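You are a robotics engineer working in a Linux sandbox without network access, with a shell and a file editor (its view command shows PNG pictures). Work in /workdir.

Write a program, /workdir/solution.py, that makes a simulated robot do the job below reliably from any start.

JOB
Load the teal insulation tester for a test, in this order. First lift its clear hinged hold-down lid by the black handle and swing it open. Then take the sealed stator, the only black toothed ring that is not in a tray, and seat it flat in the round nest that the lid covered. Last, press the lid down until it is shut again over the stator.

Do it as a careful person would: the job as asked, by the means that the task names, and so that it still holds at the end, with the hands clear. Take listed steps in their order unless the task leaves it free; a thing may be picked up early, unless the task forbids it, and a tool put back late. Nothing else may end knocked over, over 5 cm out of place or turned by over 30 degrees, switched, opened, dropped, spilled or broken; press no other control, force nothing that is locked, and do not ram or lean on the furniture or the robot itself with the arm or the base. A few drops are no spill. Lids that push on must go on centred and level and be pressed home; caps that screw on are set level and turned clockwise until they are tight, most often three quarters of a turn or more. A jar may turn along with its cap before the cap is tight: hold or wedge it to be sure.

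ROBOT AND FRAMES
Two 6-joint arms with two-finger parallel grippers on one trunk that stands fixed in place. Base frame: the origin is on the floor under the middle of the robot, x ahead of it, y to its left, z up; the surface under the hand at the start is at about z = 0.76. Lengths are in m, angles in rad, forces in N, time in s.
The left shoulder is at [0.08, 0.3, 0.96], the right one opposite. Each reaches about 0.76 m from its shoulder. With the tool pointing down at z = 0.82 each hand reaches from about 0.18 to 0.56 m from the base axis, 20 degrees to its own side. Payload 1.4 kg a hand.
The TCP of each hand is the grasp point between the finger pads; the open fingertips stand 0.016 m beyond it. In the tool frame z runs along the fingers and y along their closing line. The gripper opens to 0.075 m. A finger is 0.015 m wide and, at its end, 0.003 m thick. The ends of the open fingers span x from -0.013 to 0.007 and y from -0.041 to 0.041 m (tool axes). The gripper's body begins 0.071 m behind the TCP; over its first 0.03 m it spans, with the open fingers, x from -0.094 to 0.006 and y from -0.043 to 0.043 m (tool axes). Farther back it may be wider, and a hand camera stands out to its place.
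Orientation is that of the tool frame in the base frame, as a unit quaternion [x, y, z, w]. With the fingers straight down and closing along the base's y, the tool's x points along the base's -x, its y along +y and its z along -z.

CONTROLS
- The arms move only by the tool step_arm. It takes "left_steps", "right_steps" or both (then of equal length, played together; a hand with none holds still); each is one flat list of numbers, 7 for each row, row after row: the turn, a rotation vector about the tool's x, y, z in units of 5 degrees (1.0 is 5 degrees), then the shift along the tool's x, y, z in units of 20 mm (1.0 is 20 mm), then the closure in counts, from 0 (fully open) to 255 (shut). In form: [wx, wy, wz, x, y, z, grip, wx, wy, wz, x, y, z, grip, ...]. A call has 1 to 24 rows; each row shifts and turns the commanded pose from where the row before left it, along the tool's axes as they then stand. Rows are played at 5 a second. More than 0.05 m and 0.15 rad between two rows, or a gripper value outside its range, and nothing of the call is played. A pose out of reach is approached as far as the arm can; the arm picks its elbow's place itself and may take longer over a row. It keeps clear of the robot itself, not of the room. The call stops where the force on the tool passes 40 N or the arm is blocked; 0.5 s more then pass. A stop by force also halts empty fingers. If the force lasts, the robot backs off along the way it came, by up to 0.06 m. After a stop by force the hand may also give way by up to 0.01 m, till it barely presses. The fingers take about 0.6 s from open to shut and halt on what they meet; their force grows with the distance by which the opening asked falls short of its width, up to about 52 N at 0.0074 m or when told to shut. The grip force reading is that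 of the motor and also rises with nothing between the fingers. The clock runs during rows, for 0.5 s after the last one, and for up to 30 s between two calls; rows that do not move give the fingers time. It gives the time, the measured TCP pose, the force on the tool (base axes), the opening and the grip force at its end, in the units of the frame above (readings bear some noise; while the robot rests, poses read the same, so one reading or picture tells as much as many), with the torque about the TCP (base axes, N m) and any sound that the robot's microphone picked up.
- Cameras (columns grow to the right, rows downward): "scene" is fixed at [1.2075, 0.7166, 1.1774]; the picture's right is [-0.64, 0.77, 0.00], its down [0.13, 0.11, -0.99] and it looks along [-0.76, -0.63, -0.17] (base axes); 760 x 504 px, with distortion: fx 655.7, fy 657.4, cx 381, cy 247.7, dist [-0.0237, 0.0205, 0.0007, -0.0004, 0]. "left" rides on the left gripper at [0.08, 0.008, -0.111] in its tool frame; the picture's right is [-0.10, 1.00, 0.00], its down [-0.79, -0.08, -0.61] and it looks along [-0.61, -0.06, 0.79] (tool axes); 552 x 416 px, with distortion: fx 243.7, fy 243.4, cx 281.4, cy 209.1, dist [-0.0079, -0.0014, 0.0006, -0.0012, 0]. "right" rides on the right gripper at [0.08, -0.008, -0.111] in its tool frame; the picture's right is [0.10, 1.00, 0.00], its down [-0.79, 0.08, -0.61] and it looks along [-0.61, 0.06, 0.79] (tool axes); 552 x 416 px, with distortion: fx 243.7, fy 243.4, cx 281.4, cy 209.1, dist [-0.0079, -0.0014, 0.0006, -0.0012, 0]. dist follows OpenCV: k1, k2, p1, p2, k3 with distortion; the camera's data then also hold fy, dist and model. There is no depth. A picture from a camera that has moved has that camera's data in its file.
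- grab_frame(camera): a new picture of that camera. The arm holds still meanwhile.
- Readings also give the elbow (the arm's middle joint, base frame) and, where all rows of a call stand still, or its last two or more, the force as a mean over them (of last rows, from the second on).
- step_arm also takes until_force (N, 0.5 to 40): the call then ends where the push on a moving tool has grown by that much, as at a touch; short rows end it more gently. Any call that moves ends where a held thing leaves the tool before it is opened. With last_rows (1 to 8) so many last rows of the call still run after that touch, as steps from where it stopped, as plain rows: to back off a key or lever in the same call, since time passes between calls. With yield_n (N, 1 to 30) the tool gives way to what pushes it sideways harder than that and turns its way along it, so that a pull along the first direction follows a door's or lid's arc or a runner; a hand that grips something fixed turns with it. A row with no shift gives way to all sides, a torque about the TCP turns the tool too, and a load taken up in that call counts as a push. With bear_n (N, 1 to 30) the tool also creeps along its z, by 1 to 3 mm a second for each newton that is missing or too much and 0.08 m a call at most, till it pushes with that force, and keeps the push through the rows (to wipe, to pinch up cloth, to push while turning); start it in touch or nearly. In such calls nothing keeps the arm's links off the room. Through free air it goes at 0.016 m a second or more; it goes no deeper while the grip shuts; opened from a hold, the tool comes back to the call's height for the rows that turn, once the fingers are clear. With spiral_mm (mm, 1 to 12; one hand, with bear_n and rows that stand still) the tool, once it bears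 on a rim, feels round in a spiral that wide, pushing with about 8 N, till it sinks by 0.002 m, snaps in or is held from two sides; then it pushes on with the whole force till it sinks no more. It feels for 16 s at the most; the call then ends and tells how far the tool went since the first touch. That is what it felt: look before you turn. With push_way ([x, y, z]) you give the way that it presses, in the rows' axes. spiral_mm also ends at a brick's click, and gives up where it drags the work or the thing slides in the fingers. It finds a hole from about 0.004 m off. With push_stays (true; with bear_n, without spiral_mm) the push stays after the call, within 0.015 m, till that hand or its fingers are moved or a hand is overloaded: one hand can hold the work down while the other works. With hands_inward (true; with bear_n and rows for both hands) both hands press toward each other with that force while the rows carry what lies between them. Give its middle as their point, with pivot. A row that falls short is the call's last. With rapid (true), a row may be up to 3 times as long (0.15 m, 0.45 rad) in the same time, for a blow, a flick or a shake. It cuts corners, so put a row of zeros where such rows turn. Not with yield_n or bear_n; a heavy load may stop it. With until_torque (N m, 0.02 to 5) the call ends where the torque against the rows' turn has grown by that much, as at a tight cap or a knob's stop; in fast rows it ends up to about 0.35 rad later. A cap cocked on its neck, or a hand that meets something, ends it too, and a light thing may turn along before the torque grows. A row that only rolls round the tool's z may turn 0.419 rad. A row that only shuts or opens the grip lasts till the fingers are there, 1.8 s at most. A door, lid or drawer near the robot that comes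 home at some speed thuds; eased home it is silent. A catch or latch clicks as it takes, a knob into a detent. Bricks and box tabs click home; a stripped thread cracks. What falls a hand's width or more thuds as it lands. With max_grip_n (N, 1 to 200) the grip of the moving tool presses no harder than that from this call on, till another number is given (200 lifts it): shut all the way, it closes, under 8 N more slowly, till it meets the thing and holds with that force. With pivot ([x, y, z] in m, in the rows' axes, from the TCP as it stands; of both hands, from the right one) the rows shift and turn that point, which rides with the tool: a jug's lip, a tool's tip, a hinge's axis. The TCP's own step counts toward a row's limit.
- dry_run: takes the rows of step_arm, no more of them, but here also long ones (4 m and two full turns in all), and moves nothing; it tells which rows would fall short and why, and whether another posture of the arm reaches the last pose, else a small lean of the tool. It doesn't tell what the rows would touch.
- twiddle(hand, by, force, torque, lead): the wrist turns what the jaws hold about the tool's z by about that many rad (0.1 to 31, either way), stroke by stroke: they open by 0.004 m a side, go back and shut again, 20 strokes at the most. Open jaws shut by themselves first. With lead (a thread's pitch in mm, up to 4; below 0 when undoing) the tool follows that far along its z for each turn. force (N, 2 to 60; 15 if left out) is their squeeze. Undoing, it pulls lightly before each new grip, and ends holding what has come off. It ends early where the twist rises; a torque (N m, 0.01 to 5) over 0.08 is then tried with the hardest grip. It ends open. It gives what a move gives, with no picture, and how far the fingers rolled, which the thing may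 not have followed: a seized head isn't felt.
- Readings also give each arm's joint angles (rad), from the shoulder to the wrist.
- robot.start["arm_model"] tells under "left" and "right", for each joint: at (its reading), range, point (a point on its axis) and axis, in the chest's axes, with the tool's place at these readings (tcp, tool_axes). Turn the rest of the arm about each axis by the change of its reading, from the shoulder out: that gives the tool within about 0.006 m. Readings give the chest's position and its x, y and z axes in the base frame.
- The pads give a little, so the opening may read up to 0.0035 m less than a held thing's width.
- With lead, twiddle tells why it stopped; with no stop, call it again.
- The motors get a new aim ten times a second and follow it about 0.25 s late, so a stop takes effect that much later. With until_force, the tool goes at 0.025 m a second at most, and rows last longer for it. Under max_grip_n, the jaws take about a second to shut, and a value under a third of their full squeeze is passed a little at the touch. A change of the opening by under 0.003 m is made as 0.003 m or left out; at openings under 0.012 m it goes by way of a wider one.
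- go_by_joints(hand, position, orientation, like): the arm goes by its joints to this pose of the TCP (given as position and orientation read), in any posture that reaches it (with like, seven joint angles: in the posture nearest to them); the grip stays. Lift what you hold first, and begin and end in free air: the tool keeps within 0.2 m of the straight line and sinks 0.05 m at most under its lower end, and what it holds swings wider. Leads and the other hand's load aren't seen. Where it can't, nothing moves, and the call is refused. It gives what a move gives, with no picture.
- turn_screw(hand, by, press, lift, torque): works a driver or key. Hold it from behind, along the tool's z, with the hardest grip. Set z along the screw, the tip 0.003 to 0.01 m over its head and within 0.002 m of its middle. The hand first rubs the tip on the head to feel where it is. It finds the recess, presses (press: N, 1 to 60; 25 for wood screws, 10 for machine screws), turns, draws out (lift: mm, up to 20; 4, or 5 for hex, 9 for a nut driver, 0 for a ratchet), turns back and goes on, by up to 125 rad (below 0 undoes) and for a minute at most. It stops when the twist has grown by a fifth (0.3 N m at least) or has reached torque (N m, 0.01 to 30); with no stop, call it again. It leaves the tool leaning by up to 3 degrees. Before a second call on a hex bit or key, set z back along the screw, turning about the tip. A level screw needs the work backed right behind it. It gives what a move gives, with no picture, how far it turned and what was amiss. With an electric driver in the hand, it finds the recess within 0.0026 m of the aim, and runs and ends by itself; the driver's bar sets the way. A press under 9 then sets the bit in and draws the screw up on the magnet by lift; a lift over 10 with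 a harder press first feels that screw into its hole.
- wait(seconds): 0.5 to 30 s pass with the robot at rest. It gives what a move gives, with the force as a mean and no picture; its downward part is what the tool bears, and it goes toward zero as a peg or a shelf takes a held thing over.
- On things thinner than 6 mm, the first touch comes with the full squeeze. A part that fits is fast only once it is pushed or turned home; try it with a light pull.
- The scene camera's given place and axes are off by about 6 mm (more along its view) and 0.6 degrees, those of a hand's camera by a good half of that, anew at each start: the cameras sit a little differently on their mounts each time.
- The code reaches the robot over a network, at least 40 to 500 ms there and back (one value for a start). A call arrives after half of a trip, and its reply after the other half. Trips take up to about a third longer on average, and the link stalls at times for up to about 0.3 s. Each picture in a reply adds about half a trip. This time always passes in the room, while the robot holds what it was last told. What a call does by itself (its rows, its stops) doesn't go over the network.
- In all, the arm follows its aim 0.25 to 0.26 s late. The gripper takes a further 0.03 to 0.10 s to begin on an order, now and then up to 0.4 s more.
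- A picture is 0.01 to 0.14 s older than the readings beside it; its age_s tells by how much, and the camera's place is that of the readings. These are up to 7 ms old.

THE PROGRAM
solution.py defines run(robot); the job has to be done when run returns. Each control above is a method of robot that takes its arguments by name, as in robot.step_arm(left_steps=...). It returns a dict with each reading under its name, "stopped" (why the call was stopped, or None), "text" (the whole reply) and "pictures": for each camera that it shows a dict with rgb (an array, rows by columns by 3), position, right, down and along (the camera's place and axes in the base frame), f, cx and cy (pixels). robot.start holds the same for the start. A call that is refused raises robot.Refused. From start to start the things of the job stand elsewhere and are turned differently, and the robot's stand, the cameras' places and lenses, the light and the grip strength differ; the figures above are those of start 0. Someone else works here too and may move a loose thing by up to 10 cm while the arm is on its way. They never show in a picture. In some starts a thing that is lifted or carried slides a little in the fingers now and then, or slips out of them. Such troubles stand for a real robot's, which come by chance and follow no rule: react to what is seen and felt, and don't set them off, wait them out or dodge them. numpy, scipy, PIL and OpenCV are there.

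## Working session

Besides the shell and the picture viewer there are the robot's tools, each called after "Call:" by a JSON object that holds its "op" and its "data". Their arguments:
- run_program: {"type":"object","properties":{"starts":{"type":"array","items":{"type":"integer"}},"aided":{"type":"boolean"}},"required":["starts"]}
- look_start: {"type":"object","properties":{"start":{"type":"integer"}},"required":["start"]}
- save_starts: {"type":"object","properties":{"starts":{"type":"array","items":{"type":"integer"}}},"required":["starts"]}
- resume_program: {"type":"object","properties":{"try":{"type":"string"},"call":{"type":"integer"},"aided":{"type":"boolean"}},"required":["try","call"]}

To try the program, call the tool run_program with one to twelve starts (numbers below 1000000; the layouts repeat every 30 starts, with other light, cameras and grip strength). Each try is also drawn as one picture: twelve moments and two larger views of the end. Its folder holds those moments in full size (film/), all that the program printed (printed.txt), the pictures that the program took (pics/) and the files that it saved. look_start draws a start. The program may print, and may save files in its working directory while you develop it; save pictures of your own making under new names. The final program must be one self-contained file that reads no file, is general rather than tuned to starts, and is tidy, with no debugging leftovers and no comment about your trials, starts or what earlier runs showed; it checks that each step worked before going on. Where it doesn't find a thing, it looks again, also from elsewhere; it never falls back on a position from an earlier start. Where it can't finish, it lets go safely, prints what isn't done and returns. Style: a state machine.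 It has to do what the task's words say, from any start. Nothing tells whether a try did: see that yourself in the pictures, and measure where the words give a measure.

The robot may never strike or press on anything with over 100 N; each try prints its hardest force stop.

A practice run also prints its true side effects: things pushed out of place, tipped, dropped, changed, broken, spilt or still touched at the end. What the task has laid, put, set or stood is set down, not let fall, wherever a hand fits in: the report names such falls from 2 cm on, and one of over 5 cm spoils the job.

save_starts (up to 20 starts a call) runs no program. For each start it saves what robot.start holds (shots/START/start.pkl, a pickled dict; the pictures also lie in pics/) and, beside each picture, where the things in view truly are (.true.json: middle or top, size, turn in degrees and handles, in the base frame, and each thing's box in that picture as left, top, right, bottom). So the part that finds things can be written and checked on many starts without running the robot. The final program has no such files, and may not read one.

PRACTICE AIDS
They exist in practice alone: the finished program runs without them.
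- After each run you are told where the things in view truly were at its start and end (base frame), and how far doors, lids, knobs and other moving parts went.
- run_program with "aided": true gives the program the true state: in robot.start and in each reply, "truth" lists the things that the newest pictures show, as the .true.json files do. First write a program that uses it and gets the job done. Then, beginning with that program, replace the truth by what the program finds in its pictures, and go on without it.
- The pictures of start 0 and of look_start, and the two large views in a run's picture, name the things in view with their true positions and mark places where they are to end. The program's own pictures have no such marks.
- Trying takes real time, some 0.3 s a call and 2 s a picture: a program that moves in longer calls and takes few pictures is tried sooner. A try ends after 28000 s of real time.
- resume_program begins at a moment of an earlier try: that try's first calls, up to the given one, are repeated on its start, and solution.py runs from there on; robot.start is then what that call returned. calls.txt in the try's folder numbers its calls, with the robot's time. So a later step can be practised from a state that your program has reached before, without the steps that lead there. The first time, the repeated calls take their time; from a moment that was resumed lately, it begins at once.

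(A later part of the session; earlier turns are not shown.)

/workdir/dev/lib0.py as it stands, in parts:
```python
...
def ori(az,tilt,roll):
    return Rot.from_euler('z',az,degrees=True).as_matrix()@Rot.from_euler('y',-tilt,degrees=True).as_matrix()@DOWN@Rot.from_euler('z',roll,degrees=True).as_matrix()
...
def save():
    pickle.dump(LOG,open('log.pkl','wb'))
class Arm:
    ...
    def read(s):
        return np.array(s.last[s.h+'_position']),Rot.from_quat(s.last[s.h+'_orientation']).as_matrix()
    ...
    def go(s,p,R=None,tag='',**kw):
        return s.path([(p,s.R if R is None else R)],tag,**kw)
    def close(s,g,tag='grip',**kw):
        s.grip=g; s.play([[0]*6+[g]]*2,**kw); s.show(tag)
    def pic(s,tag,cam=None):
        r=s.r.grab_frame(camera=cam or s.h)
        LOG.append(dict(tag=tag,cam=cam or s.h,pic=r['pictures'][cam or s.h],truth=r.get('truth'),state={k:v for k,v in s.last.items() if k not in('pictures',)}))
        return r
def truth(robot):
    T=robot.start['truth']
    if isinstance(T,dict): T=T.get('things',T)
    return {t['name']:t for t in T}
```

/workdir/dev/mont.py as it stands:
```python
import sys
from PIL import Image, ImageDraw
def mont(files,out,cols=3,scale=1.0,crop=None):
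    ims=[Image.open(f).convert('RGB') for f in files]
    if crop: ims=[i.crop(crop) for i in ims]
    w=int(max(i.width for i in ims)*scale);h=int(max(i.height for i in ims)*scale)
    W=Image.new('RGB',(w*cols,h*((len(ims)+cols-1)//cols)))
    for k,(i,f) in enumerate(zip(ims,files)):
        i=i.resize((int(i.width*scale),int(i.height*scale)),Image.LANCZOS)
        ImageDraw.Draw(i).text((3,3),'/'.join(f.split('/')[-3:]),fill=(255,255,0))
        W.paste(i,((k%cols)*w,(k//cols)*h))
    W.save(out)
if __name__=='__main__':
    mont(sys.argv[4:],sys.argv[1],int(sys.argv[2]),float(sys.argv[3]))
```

```bash
cd /workdir/dev; P=../runs/005_start28/pics; ls $P/*.png | xargs -n1 basename | tr '\n' ' '; cut -c1-260 ../runs/005_start28/printed.txt | head -7
```

```text
000_left.png 000_right.png 000_scene.png 003_right.png 007_left.png 008_right.png 011_left.png 012_right.png 014_left.png 015_right.png 018_right.png 020_right.png 022_right.png 024_right.png 027_right.png 029_right.png 030_left.png 032_right.png 034_right.png 035_left.png 037_scene.png 040_right.png up right t 1.2 pos [ 0.3582 -0.3019  0.9452] err [-1.8 -1.9 -4.8] rot [-0.2  0.8  0. ] F [2.0, 0.3, -1.7] w 0.0752 gf 0.0 q [-0.003, 0.288, 0.0, 1.634, 1.234, 1.574, -0.003] STOP None 
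watch right t 4.3 pos [ 0.4341 -0.1091  0.9327] err [-0.9 -4.1  0.7] rot [-0.2 -0.1 -0.7] F [-7.6, -3.2, -2.5] w 0.0752 gf 0.0 q [0.445, 0.476, 0.0, 1.407, 1.025, 1.314, -0.822] STOP None 
up left t 5.9 pos [0.3997 0.2986 0.9584] err [-0.3 -1.4 -1.6] rot [-0.2  0.5 -0.3] F [0.1, 0.2, -0.3] w 0.0752 gf 0.0 q [0.003, 0.192, 0.0, 1.686, 1.011, 1.567, 0.0] STOP None 
pre left t 9.3 pos [0.4484 0.1175 0.9425] err [-1.1811  2.5     1.4115] rot [ 0.  -0.2 -0.1] F [-1.5, 2.1, -1.0] w 0.04 gf 0.1 q [0.368, 0.394, 0.0, 1.515, 1.066, 1.634, 1.932] STOP None 
at left t 11.6 pos [0.4628 0.1134 0.8848] err [ 2.2791 -1.6     5.7544] rot [-0.2 -0.6 -0. ] F [-0.2, -0.7, 0.9] w 0.04 gf 0.0 q [0.365, 0.487, 0.0, 1.614, 0.866, 1.634, 1.93] STOP None 
grip left t 15.2 pos [0.4619 0.1133 0.8817] err [ 1.3791 -1.7     2.6544] rot [-0.3 -0.1  1.5] F [-1.9, 0.1, 0.8] w 0.01 gf 24.3 q [0.367, 0.49, 0.0, 1.62, 0.866, 1.634, 1.96] STOP None 
{'name': 'tester lid', 'centre': [0.492, 0.115, 0.847], 'handles': [[0.46, 0.115, 0.882]], 'moves': 'turns', 'axis': [0.0, 1.0, 0.0], 'pivot': [0.567, 0.115, 0.85], 'now': -0.0, 'shut_open': [0.0, 95.0]}
```

View /workdir/runs/005_start28/film.png

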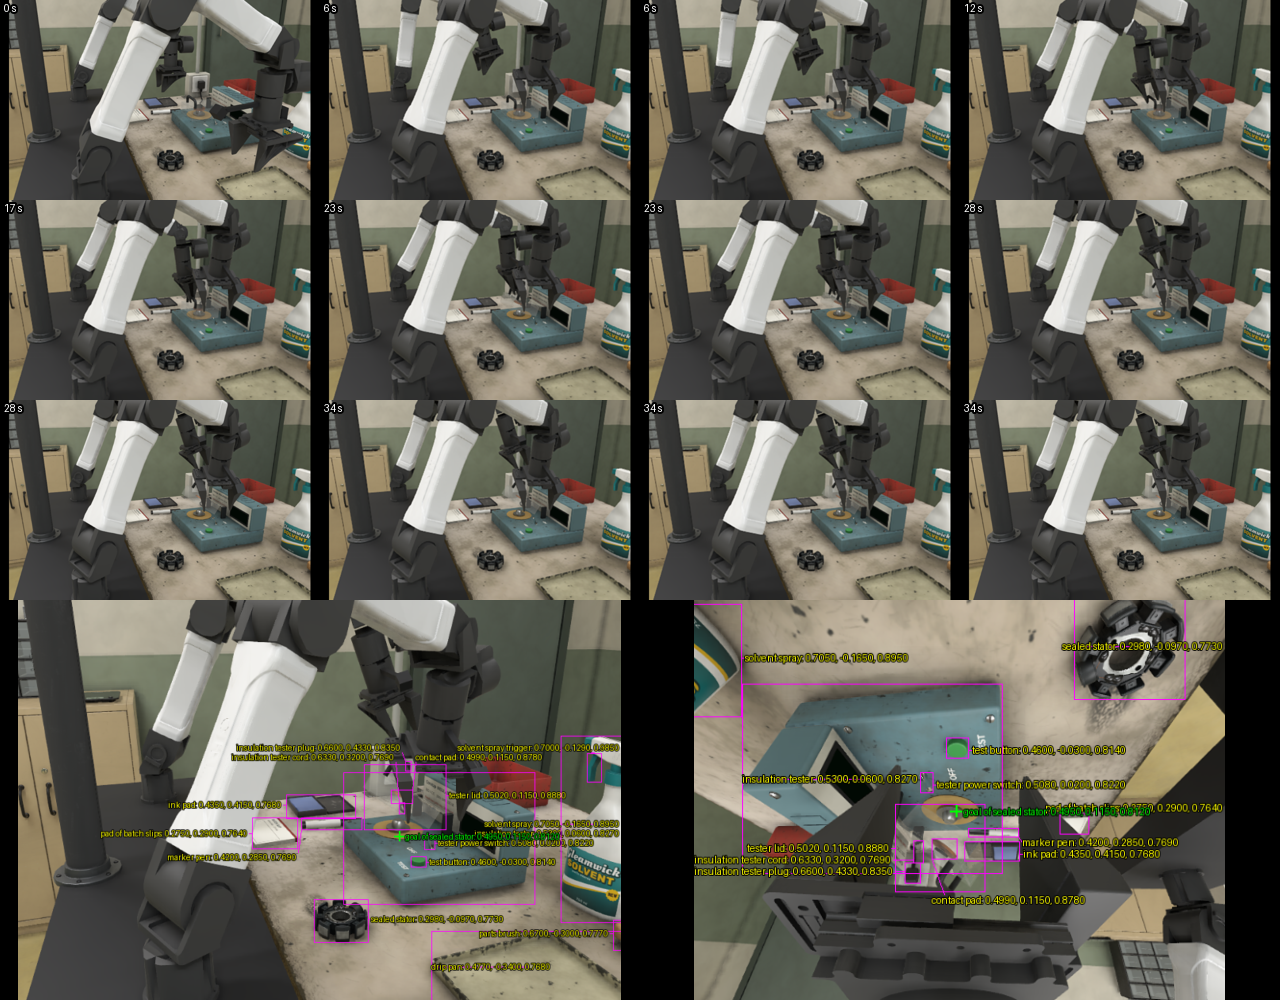

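```bash
cd /workdir/dev; P=../runs/005_start28/pics; python3 - <<'EOF'
from mont import mont
P='../runs/005_start28/pics/'
mont([P+x+'.png' for x in '007_left 011_left 030_left 003_right 015_right 034_right'.split()],'../pics/m.png',3,1.7,(130,60,430,330))
EOF
```

```text
(no output)
```

View /workdir/pics/m.png

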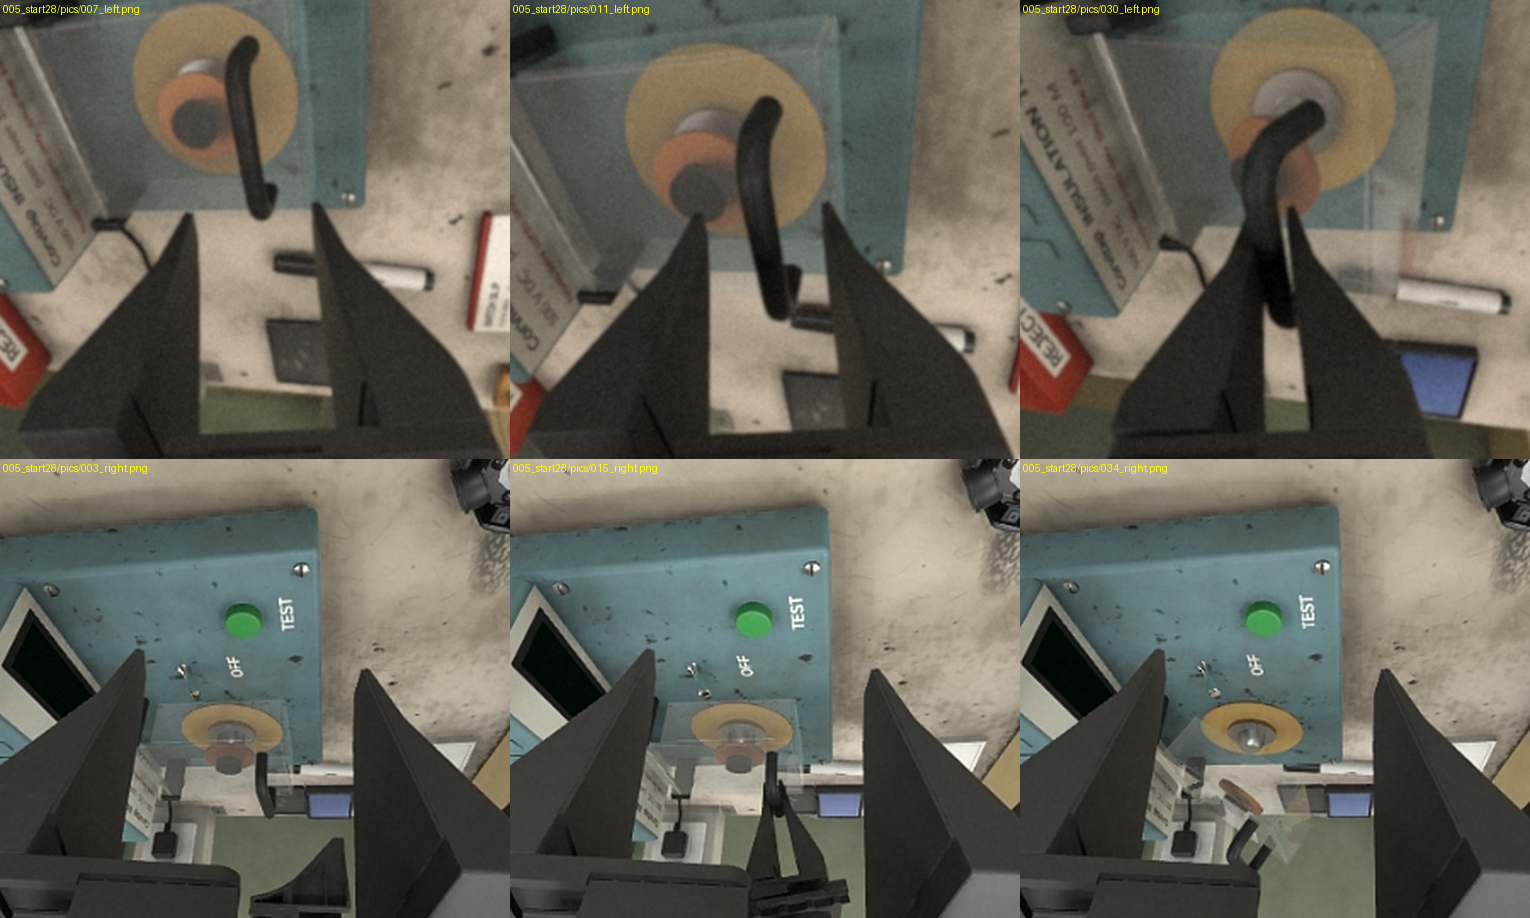

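```bash
cd /workdir/dev && cat >> lib0.py <<'EOF'
def tr(r,name):
    for t in r.get('truth') or []:
        if t['name']==name: return t
def servo(A,p,R,tag='',n=1,gain=1.0,lim=0.07,tol=0.002,**kw):
    """move so that the reading gets to p,R; keeps the bias between command and reading"""
    for i in range(n):
        pm,Rm=A.read()
        b=(A.p-pm)*gain; w=Rot.from_matrix(A.R@Rm.T).as_rotvec()*gain
        if np.linalg.norm(b)>lim: k=lim/np.linalg.norm(b); b*=k; w*=k
        A.go(np.array(p)+b,Rot.from_rotvec(w).as_matrix()@R,tag,**kw)
        if np.linalg.norm(A.read()[0]-p)<tol: break
EOF
cat > e3.py <<'EOF'
def run(robot):
    T=truth(robot)
    piv=np.array(T['tester lid']['pivot']); nest=piv+[-0.072,0,-0.038]; st=np.array(T['sealed stator']['centre'])
    L=Arm(robot,'left'); R=Arm(robot,'right')
    def lid(phi,r,n,y=0): return piv+Rot.from_euler('y',phi,degrees=True).apply([-r,y,n])
    def H(phi): return lid(phi,0.107,0.032)
    def now(tag):
        r=R.pic(tag);t=tr(r,'tester lid');print('   LID',t and t['now'])
    R.go([0.36,-0.3,0.95],ori(0,15,0),'up')
    R.go(nest+[-0.07,-0.20,0.13],ori(60,45,0),'watch');R.pic('w')
    L.go([0.42,0.3,0.98],ori(0,30,0),'up')
    L.go(nest+[-0.09,0.05,0.16],ori(-25,30,0),'look');L.pic('look')
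    O=ori(0,55,0)@Rot.from_euler('x',0,degrees=True).as_matrix()@Rot.from_euler('z',-90,degrees=True).as_matrix()
    L.grip=140
    L.go(H(0)-0.05*O[:,2],O,'pre');L.pic('pre')
    servo(L,H(0)+0.002*O[:,2],O,'at',n=2,step=0.015);L.pic('at');now('at')
    L.close(255,max_grip_n=15);L.pic('g')
    for phi in (8,16,24,32,40,46,46):
        O=ori(0,55-phi*0.1,-90)
        servo(L,H(phi)+0.002*O[:,2],O,f'phi{phi}',step=0.008);now('o')
    L.pic('o50')
    L.go(*L.read(),'relax');now('o')
    L.close(140)
    L.go(L.p-0.07*O[:,2],O,'back');now('b');L.pic('rel');L.pic('rel','scene')
    L.grip=255
    O=ori(-15,75,0)
    L.go(piv+[-0.19,0,0.09],O,'pushpre');L.pic('pp');now('pp')
    for x,z in ((-0.14,0.06),(-0.11,0.075),(-0.085,0.09),(-0.06,0.10),(-0.04,0.107),(-0.02,0.11),(-0.01,0.11)):
        L.go(piv+[x,0,z],O,'push',step=0.01);now('p')
    L.pic('pe')
    L.go(piv+[-0.15,0,0.12],O,'back');now('b');L.pic('b');L.pic('b','scene')
    L.grip=0
    L.go(nest+[-0.07,0.02,0.09],ori(-20,25,0),'look');L.pic('n')
    L.go(nest+[-0.05,0.03,0.06],ori(-20,25,0),'look');L.pic('n')
    L.go(nest+[-0.05,0.06,0.06],ori(-20,45,0),'look');L.pic('n')
    L.go(nest+[-0.07,0.08,0.08],ori(-45,60,0),'look');L.pic('n')
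    L.go(nest+[-0.03,0.10,0.08],ori(-70,40,0),'look');L.pic('n')
    L.go(nest+[-0.05,0.16,0.14],ori(-60,60,0),'look');L.pic('n')
    save()
EOF
cat lib0.py e3.py > ../solution.py
```

```text
(no output)
```

Call:
{"op": "run_program", "data": {"starts": [17], "aided": true}}

```text
start 17: the program ran to its end; ended at 59 s after 70 calls; force stops 0; side effects: none; picture: runs/006_start17/film.png
truly, at the start (base frame, m): tester lid middle [0.592, 0.015, 0.847], turned to -0.0 degrees (shut 0.0, open 95.0); sealed stator middle [0.376, -0.17, 0.773], turned -134.0 degrees; tester nest top [0.595, 0.015, 0.812], turned -90.0 degrees; rubber stamp middle [0.36, 0.34, 0.799], turned -86.0 degrees; pad of batch slips middle [0.375, 0.19, 0.764], turned -86.0 degrees; ink pad middle [0.535, 0.315, 0.768], turned -90.0 degrees; marker pen middle [0.52, 0.185, 0.769], turned -8.0 degrees; rag middle [0.38, -0.472, 0.769], its own corners [[0.3, -0.461, 0.761], [0.306, -0.547, 0.77], [0.468, -0.463, 0.766], [0.447, -0.409, 0.76]], 58% lying open; grooved block middle [0.36, -0.508, 0.765], turned -63.0 degrees; test button middle [0.56, -0.13, 0.814], slid to -0.0 (shut 0.0, open 0.004); drip pan middle [0.577, -0.44, 0.768], turned -88.0 degrees; nozzle cap middle [0.57, -0.5, 0.784], turned -90.0 degrees; tester power switch middle [0.608, -0.08, 0.822], turned to -0.0 degrees (shut 0.0, open 50.0); contact pad middle [0.595, 0.015, 0.837], slid to -0.0 (shut 0.0, open 0.003); sealant tube middle [0.428, -0.635, 0.77], turned 122.0 degrees; insulation tester cord middle [0.733, 0.22, 0.769]
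truly, at the end (base frame, m): tester lid middle [0.596, 0.015, 0.875], turned to 21.7 degrees (shut 0.0, open 95.0); sealed stator middle [0.376, -0.17, 0.773], turned -134.0 degrees; tester nest top [0.595, 0.015, 0.812], turned -90.0 degrees; test button middle [0.56, -0.13, 0.814], slid to -0.0 (shut 0.0, open 0.004); marker pen middle [0.52, 0.185, 0.769], turned -8.0 degrees; tester power switch middle [0.608, -0.08, 0.822], turned to -0.0 degrees (shut 0.0, open 50.0); contact pad middle [0.595, 0.015, 0.865], slid to -0.0 (shut 0.0, open 0.003); ink pad middle [0.535, 0.315, 0.768], turned -90.0 degrees; insulation tester middle [0.63, -0.04, 0.827], turned -90.0 degrees; pad of batch slips middle [0.375, 0.19, 0.764], turned -86.0 degrees; insulation tester cord middle [0.733, 0.22, 0.769]; solvent spray trigger middle [0.8, -0.229, 0.985], turned to -0.0 degrees (shut 0.0, open 20.0); insulation tester plug middle [0.76, 0.333, 0.835], turned 0.0 degrees; rubber stamp middle [0.36, 0.34, 0.799], turned -86.0 degrees; solvent spray middle [0.805, -0.265, 0.895], turned -82.0 degrees; drip pan middle [0.577, -0.44, 0.768], turned -88.0 degrees
truly, parts that move: tester lid turns from 0 (shut) to 95 (open) degrees: -0 at the start, -0 to 72.2 on the way, 21.7 at the end; test button slides from 0 (shut) to 4 (open) mm: -0 at the start, -0 to -0 on the way, -0 at the end; tester power switch turns from 0 (shut) to 50 (open) degrees: -0 at the start, -0 to -0 on the way, -0 at the end; contact pad slides from 0 (shut) to 3 (open) mm: -0 at the start, -0 to -0 on the way, -0 at the end; solvent spray trigger turns from 0 (shut) to 20 (open) degrees: -0 at the start, -0 to -0 on the way, -0 at the end
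054, -0.707, 1.958, 0.112] STOP None 
   LID 43.9
push left t 40.0 pos [0.5484 0.0148 0.9248] err [-8.6 -0.2 -0.2] rot [0.7 0.2 0.6] F [-15.8, 6.0, 3.3] w 0.0 gf 43.0 q [0.627, 0.536, 0.0, 1.937, -0.616, 1.932, 0.093] STOP None 
   LID 44.2
push left t 41.4 pos [0.5832 0.0122 0.9595] err [ 1.2 -2.8 19.5] rot [-1.3 -2.9  0.2] F [-8.1, 4.6, 1.2] w 0.0 gf 43.0 q [0.585, 0.564, 0.0, 1.789, -0.564, 1.887, 0.08] STOP None 
   LID 59.0
push left t 42.7 pos [0.6071 0.0119 0.9664] err [ 0.1 -3.1 16.4] rot [-1.4 -2.4  0.2] F [-4.6, 2.7, 0.8] w 0.0 gf 43.5 q [0.555, 0.618, 0.0, 1.662, -0.483, 1.857, 0.079] STOP None 
   LID 59.4
push left t 44.1 pos [0.625  0.0149 0.9636] err [-2.  -0.1  6.6] rot [-0.7 -0.7  0.5] F [-7.1, 3.4, -0.3] w 0.0 gf 42.5 q [0.531, 0.67, 0.0, 1.555, -0.401, 1.838, 0.077] STOP None 
   LID 59.5
push left t 45.4 pos [0.6442 0.0141 0.9715] err [-2.8 -0.9 11.5] rot [-0.7 -0.9  0.7] F [-8.2, 3.7, 1.0] w 0.0 gf 43.1 q [0.515, 0.724, 0.0, 1.433, -0.333, 1.827, 0.072] STOP None 
   LID 68.9
push left t 46.6 pos [0.6571 0.0139 0.9736] err [ 0.1 -1.1 13.6] rot [-1.2 -1.7  0.5] F [-5.9, 2.0, 0.8] w 0.0 gf 43.1 q [0.503, 0.763, 0.0, 1.37, -0.326, 1.812, 0.07] STOP None 
   LID 72.2
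back left t 48.5 pos [0.5189 0.0151 0.9652] err [ 1.9  0.1 -4.8] rot [ 0.7  0.4 -0. ] F [5.6, -2.7, -0.9] w 0.0 gf 42.7 q [0.665, 0.368, 0.0, 1.995, -0.497, 1.958, 0.105] STOP None 
   LID 50.0
look left t 51.4 pos [0.5248 0.0336 0.9066] err [-0.2 -1.4  4.6] rot [-0.1 -0.6  0.2] F [-12.1, 6.1, -3.6] w 0.0747 gf 0.0 q [0.532, 0.864, 0.0, 0.904, 0.934, 1.653, 0.168] STOP None 
look left t 52.5 pos [0.5104 0.0351 0.8811] err [-34.6  -9.9   9.1] rot [ 0.   5.6 -0.6] F [-11.1, 0.0, 4.9] w 0.0743 gf 0.1 q [0.525, 0.918, 0.0, 0.887, 0.991, 1.595, 0.166] STOP None 
look left t 53.9 pos [0.5384 0.0732 0.862 ] err [ -6.6  -1.8 -10. ] rot [-1.3  2.9 -0.4] F [2.2, -1.4, -2.7] w 0.0749 gf 0.9 q [0.445, 0.607, 0.0, 1.646, 0.143, 1.604, 0.093] STOP None 
look left t 55.7 pos [0.5251 0.0943 0.8872] err [ 0.1 -0.7 -4.8] rot [0.4 0.9 0.4] F [4.9, -2.0, -1.7] w 0.0747 gf 0.1 q [0.307, 0.442, 0.0, 1.993, -0.272, 1.168, -0.251] STOP None 
look left t 57.5 pos [0.5645 0.1144 0.8958] err [-0.5 -0.6  3.8] rot [ 0.2 -0.5  0.3] F [-11.3, 0.4, -1.8] w 0.0747 gf 0.1 q [0.241, 0.799, 0.0, 1.114, 0.782, 1.014, -0.848] STOP None 
look left t 59.2 pos [0.5453 0.1746 0.9475] err [ 0.3 -0.4 -4.5] rot [0.5 0.4 0.3] F [7.4, -0.1, 0.4] w 0.0747 gf 0.1 q [0.049, 0.445, 0.0, 1.662, 0.291, 0.766, -0.663] STOP None
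```

```bash
cd /workdir/dev; sed -e 's/STOP None//' -e 's/ q \[.*\]//' ../runs/006_start17/printed.txt | head -38 | tr -s ' ' | paste -sd' ' | sed 's/ \(phi\|at \|grip\|back\|relax\|push\|pre\)/\n\1/g'; P=../runs/006_start17/pics; ls $P/*.png | xargs -n1 basename | tr '\n' ' '
```

```text
up right t 1.2 pos [ 0.3621 -0.3002 0.9498] err [ 2.1 -0.2 -0.2] rot [-0.2 0.3 -0. ] F [4.5, 0.3, 1.2] w 0.075 gf 0.1  watch right t 3.9 pos [ 0.5238 -0.1881 0.9442] err [-1.2 -3.1 2.2] rot [-0.1 -0.2 -0.6] F [-9.2, 1.0, -2.2] w 0.075 gf 0.2  up left t 5.7 pos [0.42 0.2994 0.9794] err [ 0. -0.6 -0.6] rot [ 0.1 0.3 -0.2] F [4.6, 0.7, 1.6] w 0.075 gf 0.0  look left t 8.1 pos [0.5038 0.0647 0.9751] err [-1.2 -0.3 3.1] rot [-0.4 -0.5 0.6] F [-9.8, 5.2, -4.0] w 0.075 gf 0.0 
pre left t 12.2 pos [0.5201 0.0153 0.9164] err [1.0576 0.3 5.7212] rot [-0.4 -0.2 -0.5] F [0.0, 0.1, 2.0] w 0.034 gf 0.1 
at left t 13.8 pos [0.5569 0.0153 0.8778] err [-3.6807 0.6 2.6683] rot [0. 0. 0.3] F [-5.1, 2.6, 1.6] w 0.034 gf 0.1 
at left t 14.6 pos [0.5626 0.0155 0.8802] err [-2.719 1.1 2.0155] rot [-0. -0.1 0.4] F [-3.8, 2.4, 0.1] w 0.034 gf 0.0   LID -0.0
grip left t 17.7 pos [0.5632 0.0145 0.8804] err [-2.119 0.1 2.2155] rot [ 0.1 -0.1 0.2] F [-3.0, 1.9, 1.2] w 0.0097 gf 31.0 
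phi8 left t 18.9 pos [0.5633 0.015 0.8812] err [ -5.936 0.1 -11.9947] rot [0.4 1.2 0.2] F [-4.7, 3.4, -3.7] w 0.0099 gf 31.7   LID 0.2
phi16 left t 20.5 pos [0.5649 0.0156 0.8855] err [-15.607 0.7 -35.5558] rot [ 1. 5.1 -0.1] F [-4.0, 0.5, -5.3] w 0.0099 gf 31.3   LID 1.9
phi24 left t 22.6 pos [0.5754 0.0163 0.9092] err [-24.0621 2. -47.8953] rot [ 2.1 8.2 -0.1] F [1.3, -4.1, -2.8] w 0.0099 gf 32.0   LID 15.5
phi32 left t 24.2 pos [0.5997 0.0163 0.9389] err [-19.15 3.3 -41.5974] rot [ 2.3 6.9 -0.5] F [-5.1, 1.5, -4.3] w 0.0099 gf 31.3   LID 34.9
phi40 left t 25.4 pos [0.6081 0.0162 0.9452] err [-18.2068 4.5 -38.4305] rot [ 2.8 6.5 -0.5] F [-10.2, 6.4, -5.1] w 0.0099 gf 30.9   LID 40.4
phi46 left t 26.5 pos [0.6173 0.0161 0.9509] err [-18.1382 5.6 -35.4541] rot [ 3.3 6.3 -0.2] F [-12.3, 6.8, -4.2] w 0.0099 gf 31.4   LID 46.1
phi46 left t 27.5 pos [0.6178 0.016 0.9512] err [-17.5697 6.6 -32.1776] rot [ 3.4 6.1 -0.1] F [-8.7, 3.8, -2.9] w 0.0097 gf 30.6   LID 46.4
relax left t 28.8 pos [0.6172 0.0161 0.9508] err [-0.6 0.1 -0.4] rot [ 0.1 0.1 -0. ] F [6.6, -5.6, 0.9] w 0.0097 gf 30.9   LID 46.4
grip left t 31.0 pos [0.6167 0.0153 0.9503] err [-1.1 -0.7 -0.9] rot [ 0.1 0.1 -0. ] F [0.4, 0.0, -1.3] w 0.0336 gf 0.0 
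back left t 32.2 pos [0.5662 0.0148 0.9925] err [ 2.3359 -1.2 -3.3197] rot [-0.1 -0.3 -0.2] F [8.0, -4.5, -0.3] w 0.0336 gf 0.1   LID 43.9
pushpre left t 36.3 pos [0.4786 0.0166 0.9346] err [ 1.6 1.6 -5.4] rot [0.3 0.7 0.8] F [2.9, -2.9, -1.2] w 0.0 gf 43.3   LID 43.9
push left t 38.4 pos [0.5243 0.0163 0.9106] err [-2.7 1.3 0.6] rot [0. 0.2 0.5] F [-6.3, 4.3, 2.1] w 0.0 gf 42.7   LID 43.9
push left t 40.0 pos [0.5484 0.0148 0.9248] err [-8.6 -0.2 -0.2] rot [0.7 0.2 0.6] F [-15.8, 6.0, 3.3] w 0.0 gf 43.0   LID 44.2
push left t 41.4 pos [0.5832 0.0122 0.9595] err [ 1.2 -2.8 19.5] rot [-1.3 -2.9 0.2] F [-8.1, 4.6, 1.2] w 0.0 gf 43.0   LID 59.0
push left t 42.7 pos [0.6071 0.0119 0.9664] err [ 0.1 -3.1 16.4] rot [-1.4 -2.4 0.2] F [-4.6, 2.7, 0.8] w 0.0 gf 43.5   LID 59.4
000_left.png 000_right.png 000_scene.png 003_right.png 007_left.png 010_left.png 013_left.png 014_right.png 017_left.png 019_right.png 021_right.png 023_right.png 026_right.png 028_right.png 030_right.png 032_right.png 033_left.png 036_right.png 039_right.png 040_left.png 041_scene.png 043_left.png 044_right.png 047_right.png 049_right.png 051_right.png 053_right.png 056_right.png 058_right.png 060_right.png 061_left.png 063_right.png 064_left.png 065_scene.png 067_left.png 069_left.png 072_left.png 074_left.png 076_left.png 079_left.png 
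```

```bash
cd /workdir/dev; python3 - <<'EOF'
from mont import mont
P='../runs/006_start17/pics/'
mont([P+x+'.png' for x in '032_right 039_right 049_right 060_right 043_left 061_left'.split()],'../pics/m.png',3,1.35,(90,20,470,330))
EOF
```

```text
(no output)
```

View /workdir/pics/m.png

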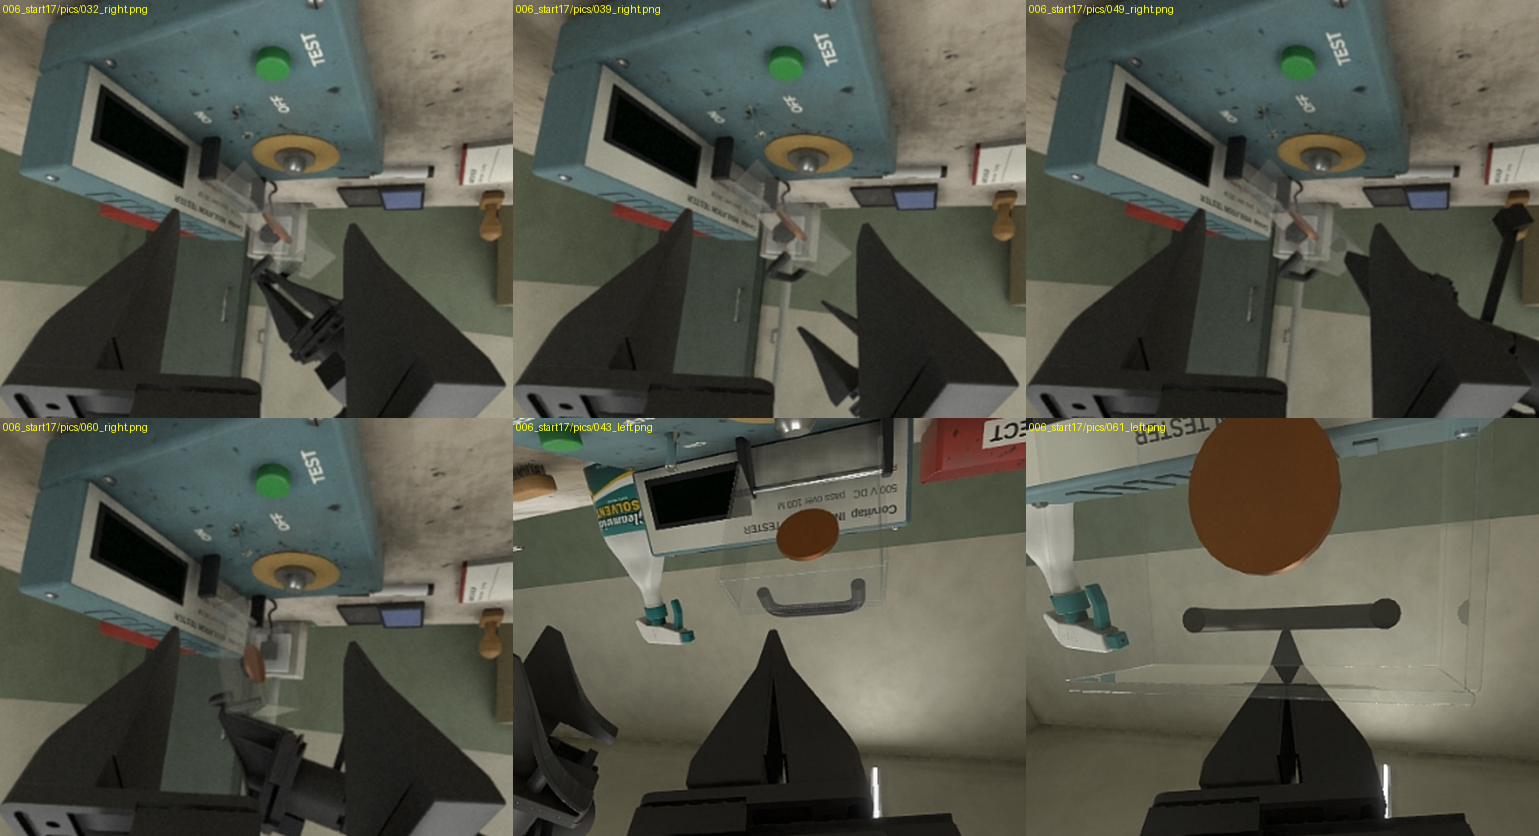

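```bash
cd /workdir/dev; python3 - <<'EOF'
import pickle,glob
seen={}
for f in glob.glob('../runs/*/log.pkl'):
    for e in pickle.load(open(f,'rb')):
        for t in e['truth'] or []:
            if t['name'] not in seen: seen[t['name']]=(f,t)
for k,v in seen.items(): print(v[0][8:19],{a:b for a,b in v[1].items() if a in('name','centre','size','yaw','foot_top_z','top')})
EOF
cat > zoom.py <<'EOF'
import sys,cv2,numpy as np
def zoom(img,x0,y0,x1,y1,s,step=20):
    c=cv2.resize(img[y0:y1,x0:x1],None,fx=s,fy=s,interpolation=cv2.INTER_CUBIC)
    for x in range(-(-x0//step)*step,x1,step):
        X=int((x-x0+.5)*s); cv2.putText(c,str(x),(X-10,10),0,0.35,(0,255,255),1)
        for y in range(-(-y0//step)*step,y1,step):
            Y=int((y-y0+.5)*s); cv2.circle(c,(X,Y),1,(0,255,255),-1)
    for y in range(-(-y0//step)*step,y1,step):
        Y=int((y-y0+.5)*s); cv2.putText(c,str(y),(0,Y+3),0,0.35,(0,255,255),1)
    return c
if __name__=='__main__':
    a=sys.argv
    cv2.imwrite('../pics/z.png',zoom(cv2.imread(a[1]),*map(int,a[2:7])))
EOF
python3 - <<'EOF'
from mont import mont
P='../runs/006_start17/pics/'
mont([P+x+'.png' for x in '007_left 067_left 072_left 074_left 076_left 079_left'.split()],'../pics/m.png',3,1.15,(60,0,500,330))
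EOF
```

```text
005_start28 {'name': 'tester lid', 'centre': [0.492, 0.115, 0.847]}
005_start28 {'name': 'sealed stator', 'centre': [0.298, -0.097, 0.773], 'size': [0.08, 0.08, 0.026], 'yaw': 28.0, 'foot_top_z': [0.76, 0.786]}
005_start28 {'name': 'tester nest', 'top': [0.495, 0.115, 0.812], 'size': [0.088, 0.088], 'yaw': -90.0}
005_start28 {'name': 'marker pen', 'centre': [0.42, 0.285, 0.769], 'size': [0.135, 0.02, 0.018], 'yaw': -8.0, 'foot_top_z': [0.76, 0.778]}
005_start28 {'name': 'test button', 'centre': [0.46, -0.03, 0.814]}
005_start28 {'name': 'ink pad', 'centre': [0.435, 0.415, 0.768], 'size': [0.11, 0.144, 0.016], 'yaw': -90.0, 'foot_top_z': [0.76, 0.776]}
005_start28 {'name': 'pad of batch slips', 'centre': [0.275, 0.29, 0.764], 'size': [0.128, 0.09, 0.009], 'yaw': -86.0, 'foot_top_z': [0.76, 0.769]}
005_start28 {'name': 'tester power switch', 'centre': [0.508, 0.02, 0.822]}
005_start28 {'name': 'contact pad', 'centre': [0.495, 0.115, 0.837]}
005_start28 {'name': 'insulation tester', 'centre': [0.53, 0.06, 0.827], 'size': [0.27, 0.24, 0.135], 'yaw': -90.0, 'foot_top_z': [0.76, 0.895]}
005_start28 {'name': 'insulation tester cord', 'centre': [0.633, 0.32, 0.769]}
005_start28 {'name': 'solvent spray', 'centre': [0.705, -0.165, 0.895], 'size': [0.111, 0.058, 0.27], 'yaw': -82.0, 'foot_top_z': [0.76, 1.03]}
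005_start28 {'name': 'drip pan', 'centre': [0.477, -0.34, 0.768], 'size': [0.235, 0.2, 0.016], 'yaw': -88.0, 'foot_top_z': [0.76, 0.776]}
005_start28 {'name': 'insulation tester plug', 'centre': [0.66, 0.433, 0.835], 'size': [0.036, 0.04, 0.043], 'yaw': 0.0, 'foot_top_z': [0.815, 0.855]}
005_start28 {'name': 'parts brush', 'centre': [0.67, -0.3, 0.777], 'size': [0.095, 0.036, 0.034], 'yaw': -82.0, 'foot_top_z': [0.76, 0.794]}
005_start28 {'name': 'rubber stamp', 'centre': [0.26, 0.44, 0.799], 'size': [0.062, 0.03, 0.078], 'yaw': -86.0, 'foot_top_z': [0.76, 0.838]}
005_start28 {'name': 'solvent spray trigger', 'centre': [0.7, -0.129, 0.985]}
006_start17 {'name': 'nozzle cap', 'centre': [0.57, -0.5, 0.784], 'size': [0.014, 0.014, 0.04], 'yaw': -90.0, 'foot_top_z': [0.764, 0.804]}
006_start17 {'name': 'rag', 'centre': [0.38, -0.472, 0.769]}
004_start6/ {'name': 'grooved block', 'centre': [0.31, -0.408, 0.765], 'size': [0.022, 0.025, 0.01], 'yaw': -63.0, 'foot_top_z': [0.76, 0.77]}
004_start6/ {'name': 'sealant tube', 'centre': [0.378, -0.535, 0.77], 'size': [0.025, 0.038, 0.171], 'yaw': 122.0, 'foot_top_z': [0.748, 0.791]}
```

View /workdir/pics/m.png

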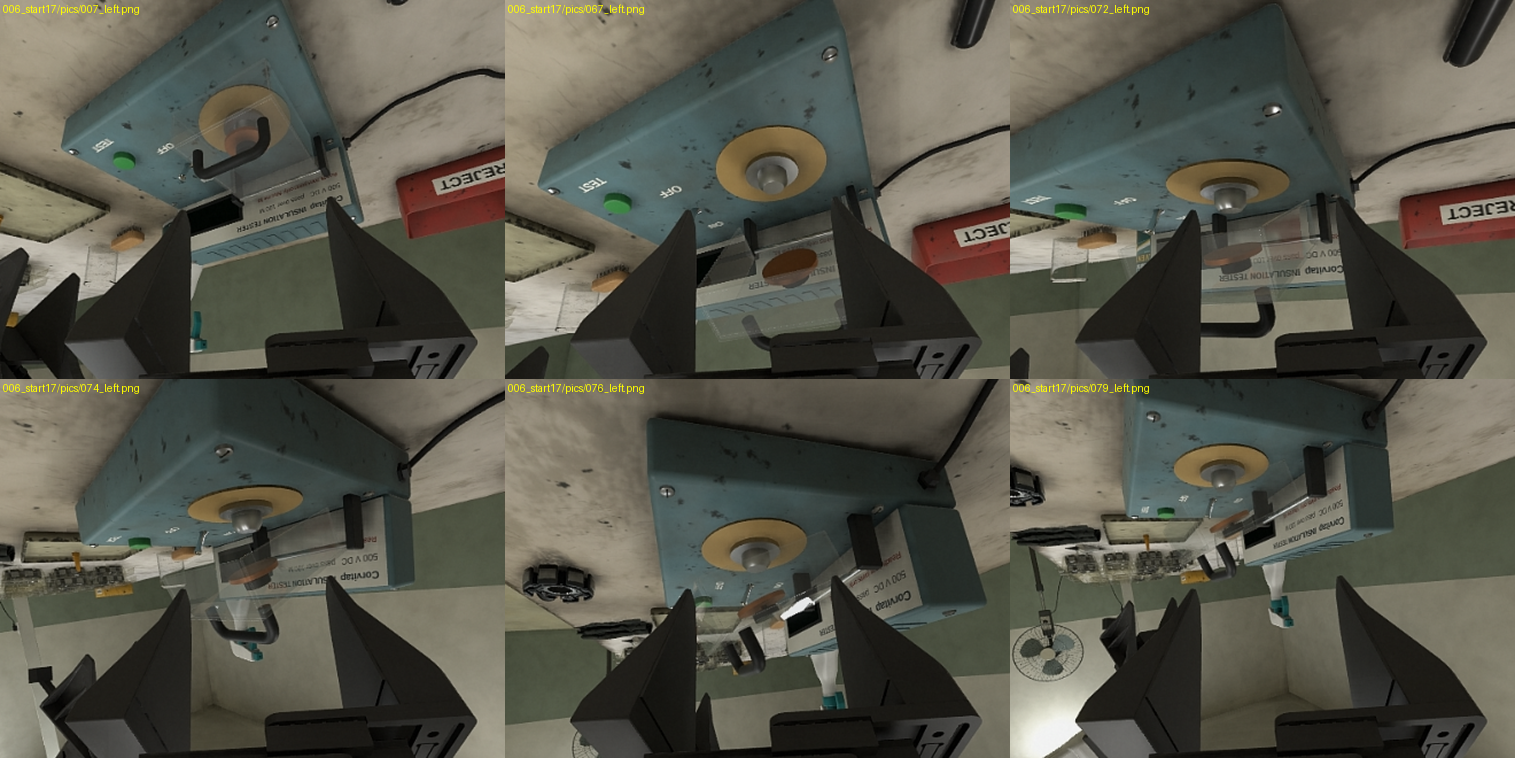

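```bash
cd /workdir/dev; python3 - <<'EOF'
import pickle,json,cv2,numpy as np
import matplotlib
EOF
python3 - <<'EOF'
from mont import mont
mont([f'../shots/{s}/pics/000_{c}.png' for s in range(0,30,2) for c in ('left','right')],'../pics/m.png',6,0.46)
EOF
```

```text
Traceback (most recent call last):
  File "<stdin>", line 2, in <module>
ModuleNotFoundError: No module named 'matplotlib'
```

View /workdir/pics/m.png

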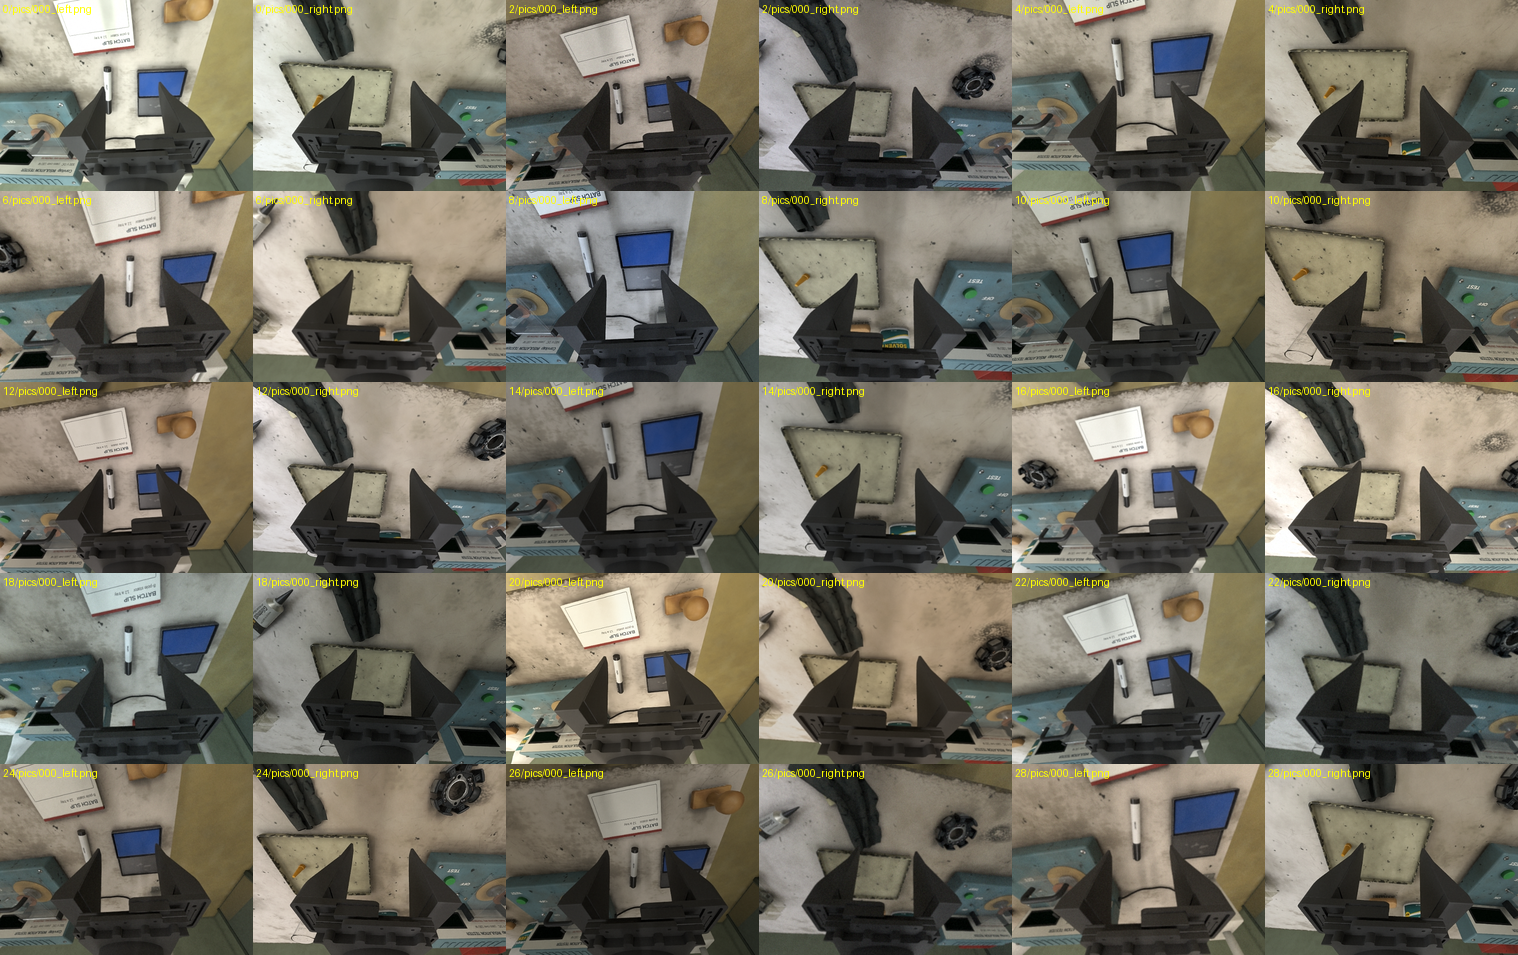

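```bash
cd /workdir/dev; cat > cam0.py <<'EOF'
import numpy as np, cv2
from scipy.spatial.transform import Rotation as Rot
np.set_printoptions(precision=4,suppress=True,linewidth=170)
def camR(p): 
    R=np.c_[p['right'],p['down'],p['along']]
    U,_,V=np.linalg.svd(R); return U@V
def proj(p,X,R=None,t=None):
    R=camR(p) if R is None else R; t=p['position'] if t is None else t
    Y=(np.atleast_2d(X)-t)@R
    x=Y[:,0]/Y[:,2];y=Y[:,1]/Y[:,2];r2=x*x+y*y;k1,k2,p1,p2,k3=p['dist']
    g=1+k1*r2+k2*r2*r2+k3*r2**3
    return np.c_[p['cx']+p['f']*(x*g+2*p1*x*y+p2*(r2+2*x*x)),p['cy']+p['fy']*(y*g+p1*(r2+2*y*y)+2*p2*x*y)]
EOF
python3 - <<'EOF'
import pickle
from cam0 import *
tiles=[]
for s in range(0,12):
    d=pickle.load(open(f'../shots/{s}/start.pkl','rb'))
    for h in ('left','right'):
        p=d['pictures'][h]; R=Rot.from_quat(d[h+'_orientation']).as_matrix(); t=np.array(d[h+'_position'])
        if h=='left': print(s,h,R.T@(p['position']-t),R.T@p['along'],R.T@p['right'],p['f'],p['cx'],p['cy'],p['dist'],p['rgb'].shape)
        im=cv2.resize(p['rgb'][130:230,180:380,::-1],None,fx=2,fy=2,interpolation=cv2.INTER_CUBIC)
        for y in (-.0375,.0375):
            for x in (0.007,-0.013):
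                u=proj(p,t+R@[x,y,0.016])[0]
                cv2.circle(im,(int((u[0]-180+.5)*2),int((u[1]-130+.5)*2)),2,(0,0,255) if x>0 else (0,255,0),-1)
        tiles.append(im)
cv2.imwrite('../pics/m.png',np.vstack([np.hstack(tiles[i:i+4]) for i in range(0,16,4)]))
EOF
```

```text
0 left [ 0.0804  0.0079 -0.1111] [-0.6095 -0.0596  0.7906] [-0.0964  0.9954  0.0007] 243.7 281.4 209.1 [-0.0079 -0.0014  0.0006 -0.0012  0.    ] (416, 552, 3)
1 left [ 0.0807  0.008  -0.1118] [-0.6088 -0.0587  0.7912] [-0.0974  0.9952 -0.0012] 243.7 281.4 209.1 [-0.0079 -0.0014  0.0006 -0.0012  0.    ] (416, 552, 3)
2 left [ 0.08    0.0079 -0.1115] [-0.6094 -0.0599  0.7906] [-0.1002  0.995  -0.0017] 243.7 281.4 209.1 [-0.0079 -0.0014  0.0006 -0.0012  0.    ] (416, 552, 3)
3 left [ 0.0801  0.0077 -0.1118] [-0.6087 -0.0598  0.7912] [-0.0975  0.9952  0.    ] 243.7 281.4 209.1 [-0.0079 -0.0014  0.0006 -0.0012  0.    ] (416, 552, 3)
4 left [ 0.08    0.0077 -0.1116] [-0.6096 -0.0593  0.7905] [-0.0983  0.9951 -0.0011] 243.7 281.4 209.1 [-0.0079 -0.0014  0.0006 -0.0012  0.    ] (416, 552, 3)
5 left [ 0.0816  0.008  -0.1105] [-0.6095 -0.0593  0.7906] [-0.0972  0.9952 -0.0002] 243.7 281.4 209.1 [-0.0079 -0.0014  0.0006 -0.0012  0.    ] (416, 552, 3)
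6 left [ 0.0799  0.0076 -0.1117] [-0.6088 -0.0579  0.7912] [-0.0969  0.9952 -0.0017] 243.7 281.4 209.1 [-0.0079 -0.0014  0.0006 -0.0012  0.    ] (416, 552, 3)
7 left [ 0.0809  0.0079 -0.1115] [-0.6101 -0.0594  0.7901] [-0.098   0.9951 -0.001 ] 243.7 281.4 209.1 [-0.0079 -0.0014  0.0006 -0.0012  0.    ] (416, 552, 3)
8 left [ 0.0804  0.0075 -0.1116] [-0.6088 -0.0598  0.7912] [-0.0993  0.995  -0.0012] 243.7 281.4 209.1 [-0.0079 -0.0014  0.0006 -0.0012  0.    ] (416, 552, 3)
9 left [ 0.0805  0.008  -0.1115] [-0.6093 -0.0607  0.7906] [-0.0992  0.995  -0.    ] 243.7 281.4 209.1 [-0.0079 -0.0014  0.0006 -0.0012  0.    ] (416, 552, 3)
10 left [ 0.0801  0.0082 -0.1115] [-0.6074 -0.0623  0.7921] [-0.1014  0.9948  0.0004] 243.7 281.4 209.1 [-0.0079 -0.0014  0.0006 -0.0012  0.    ] (416, 552, 3)
11 left [ 0.0809  0.0077 -0.1114] [-0.6092 -0.0591  0.7908] [-0.0983  0.9951 -0.0013] 243.7 281.4 209.1 [-0.0079 -0.0014  0.0006 -0.0012  0.    ] (416, 552, 3)
```

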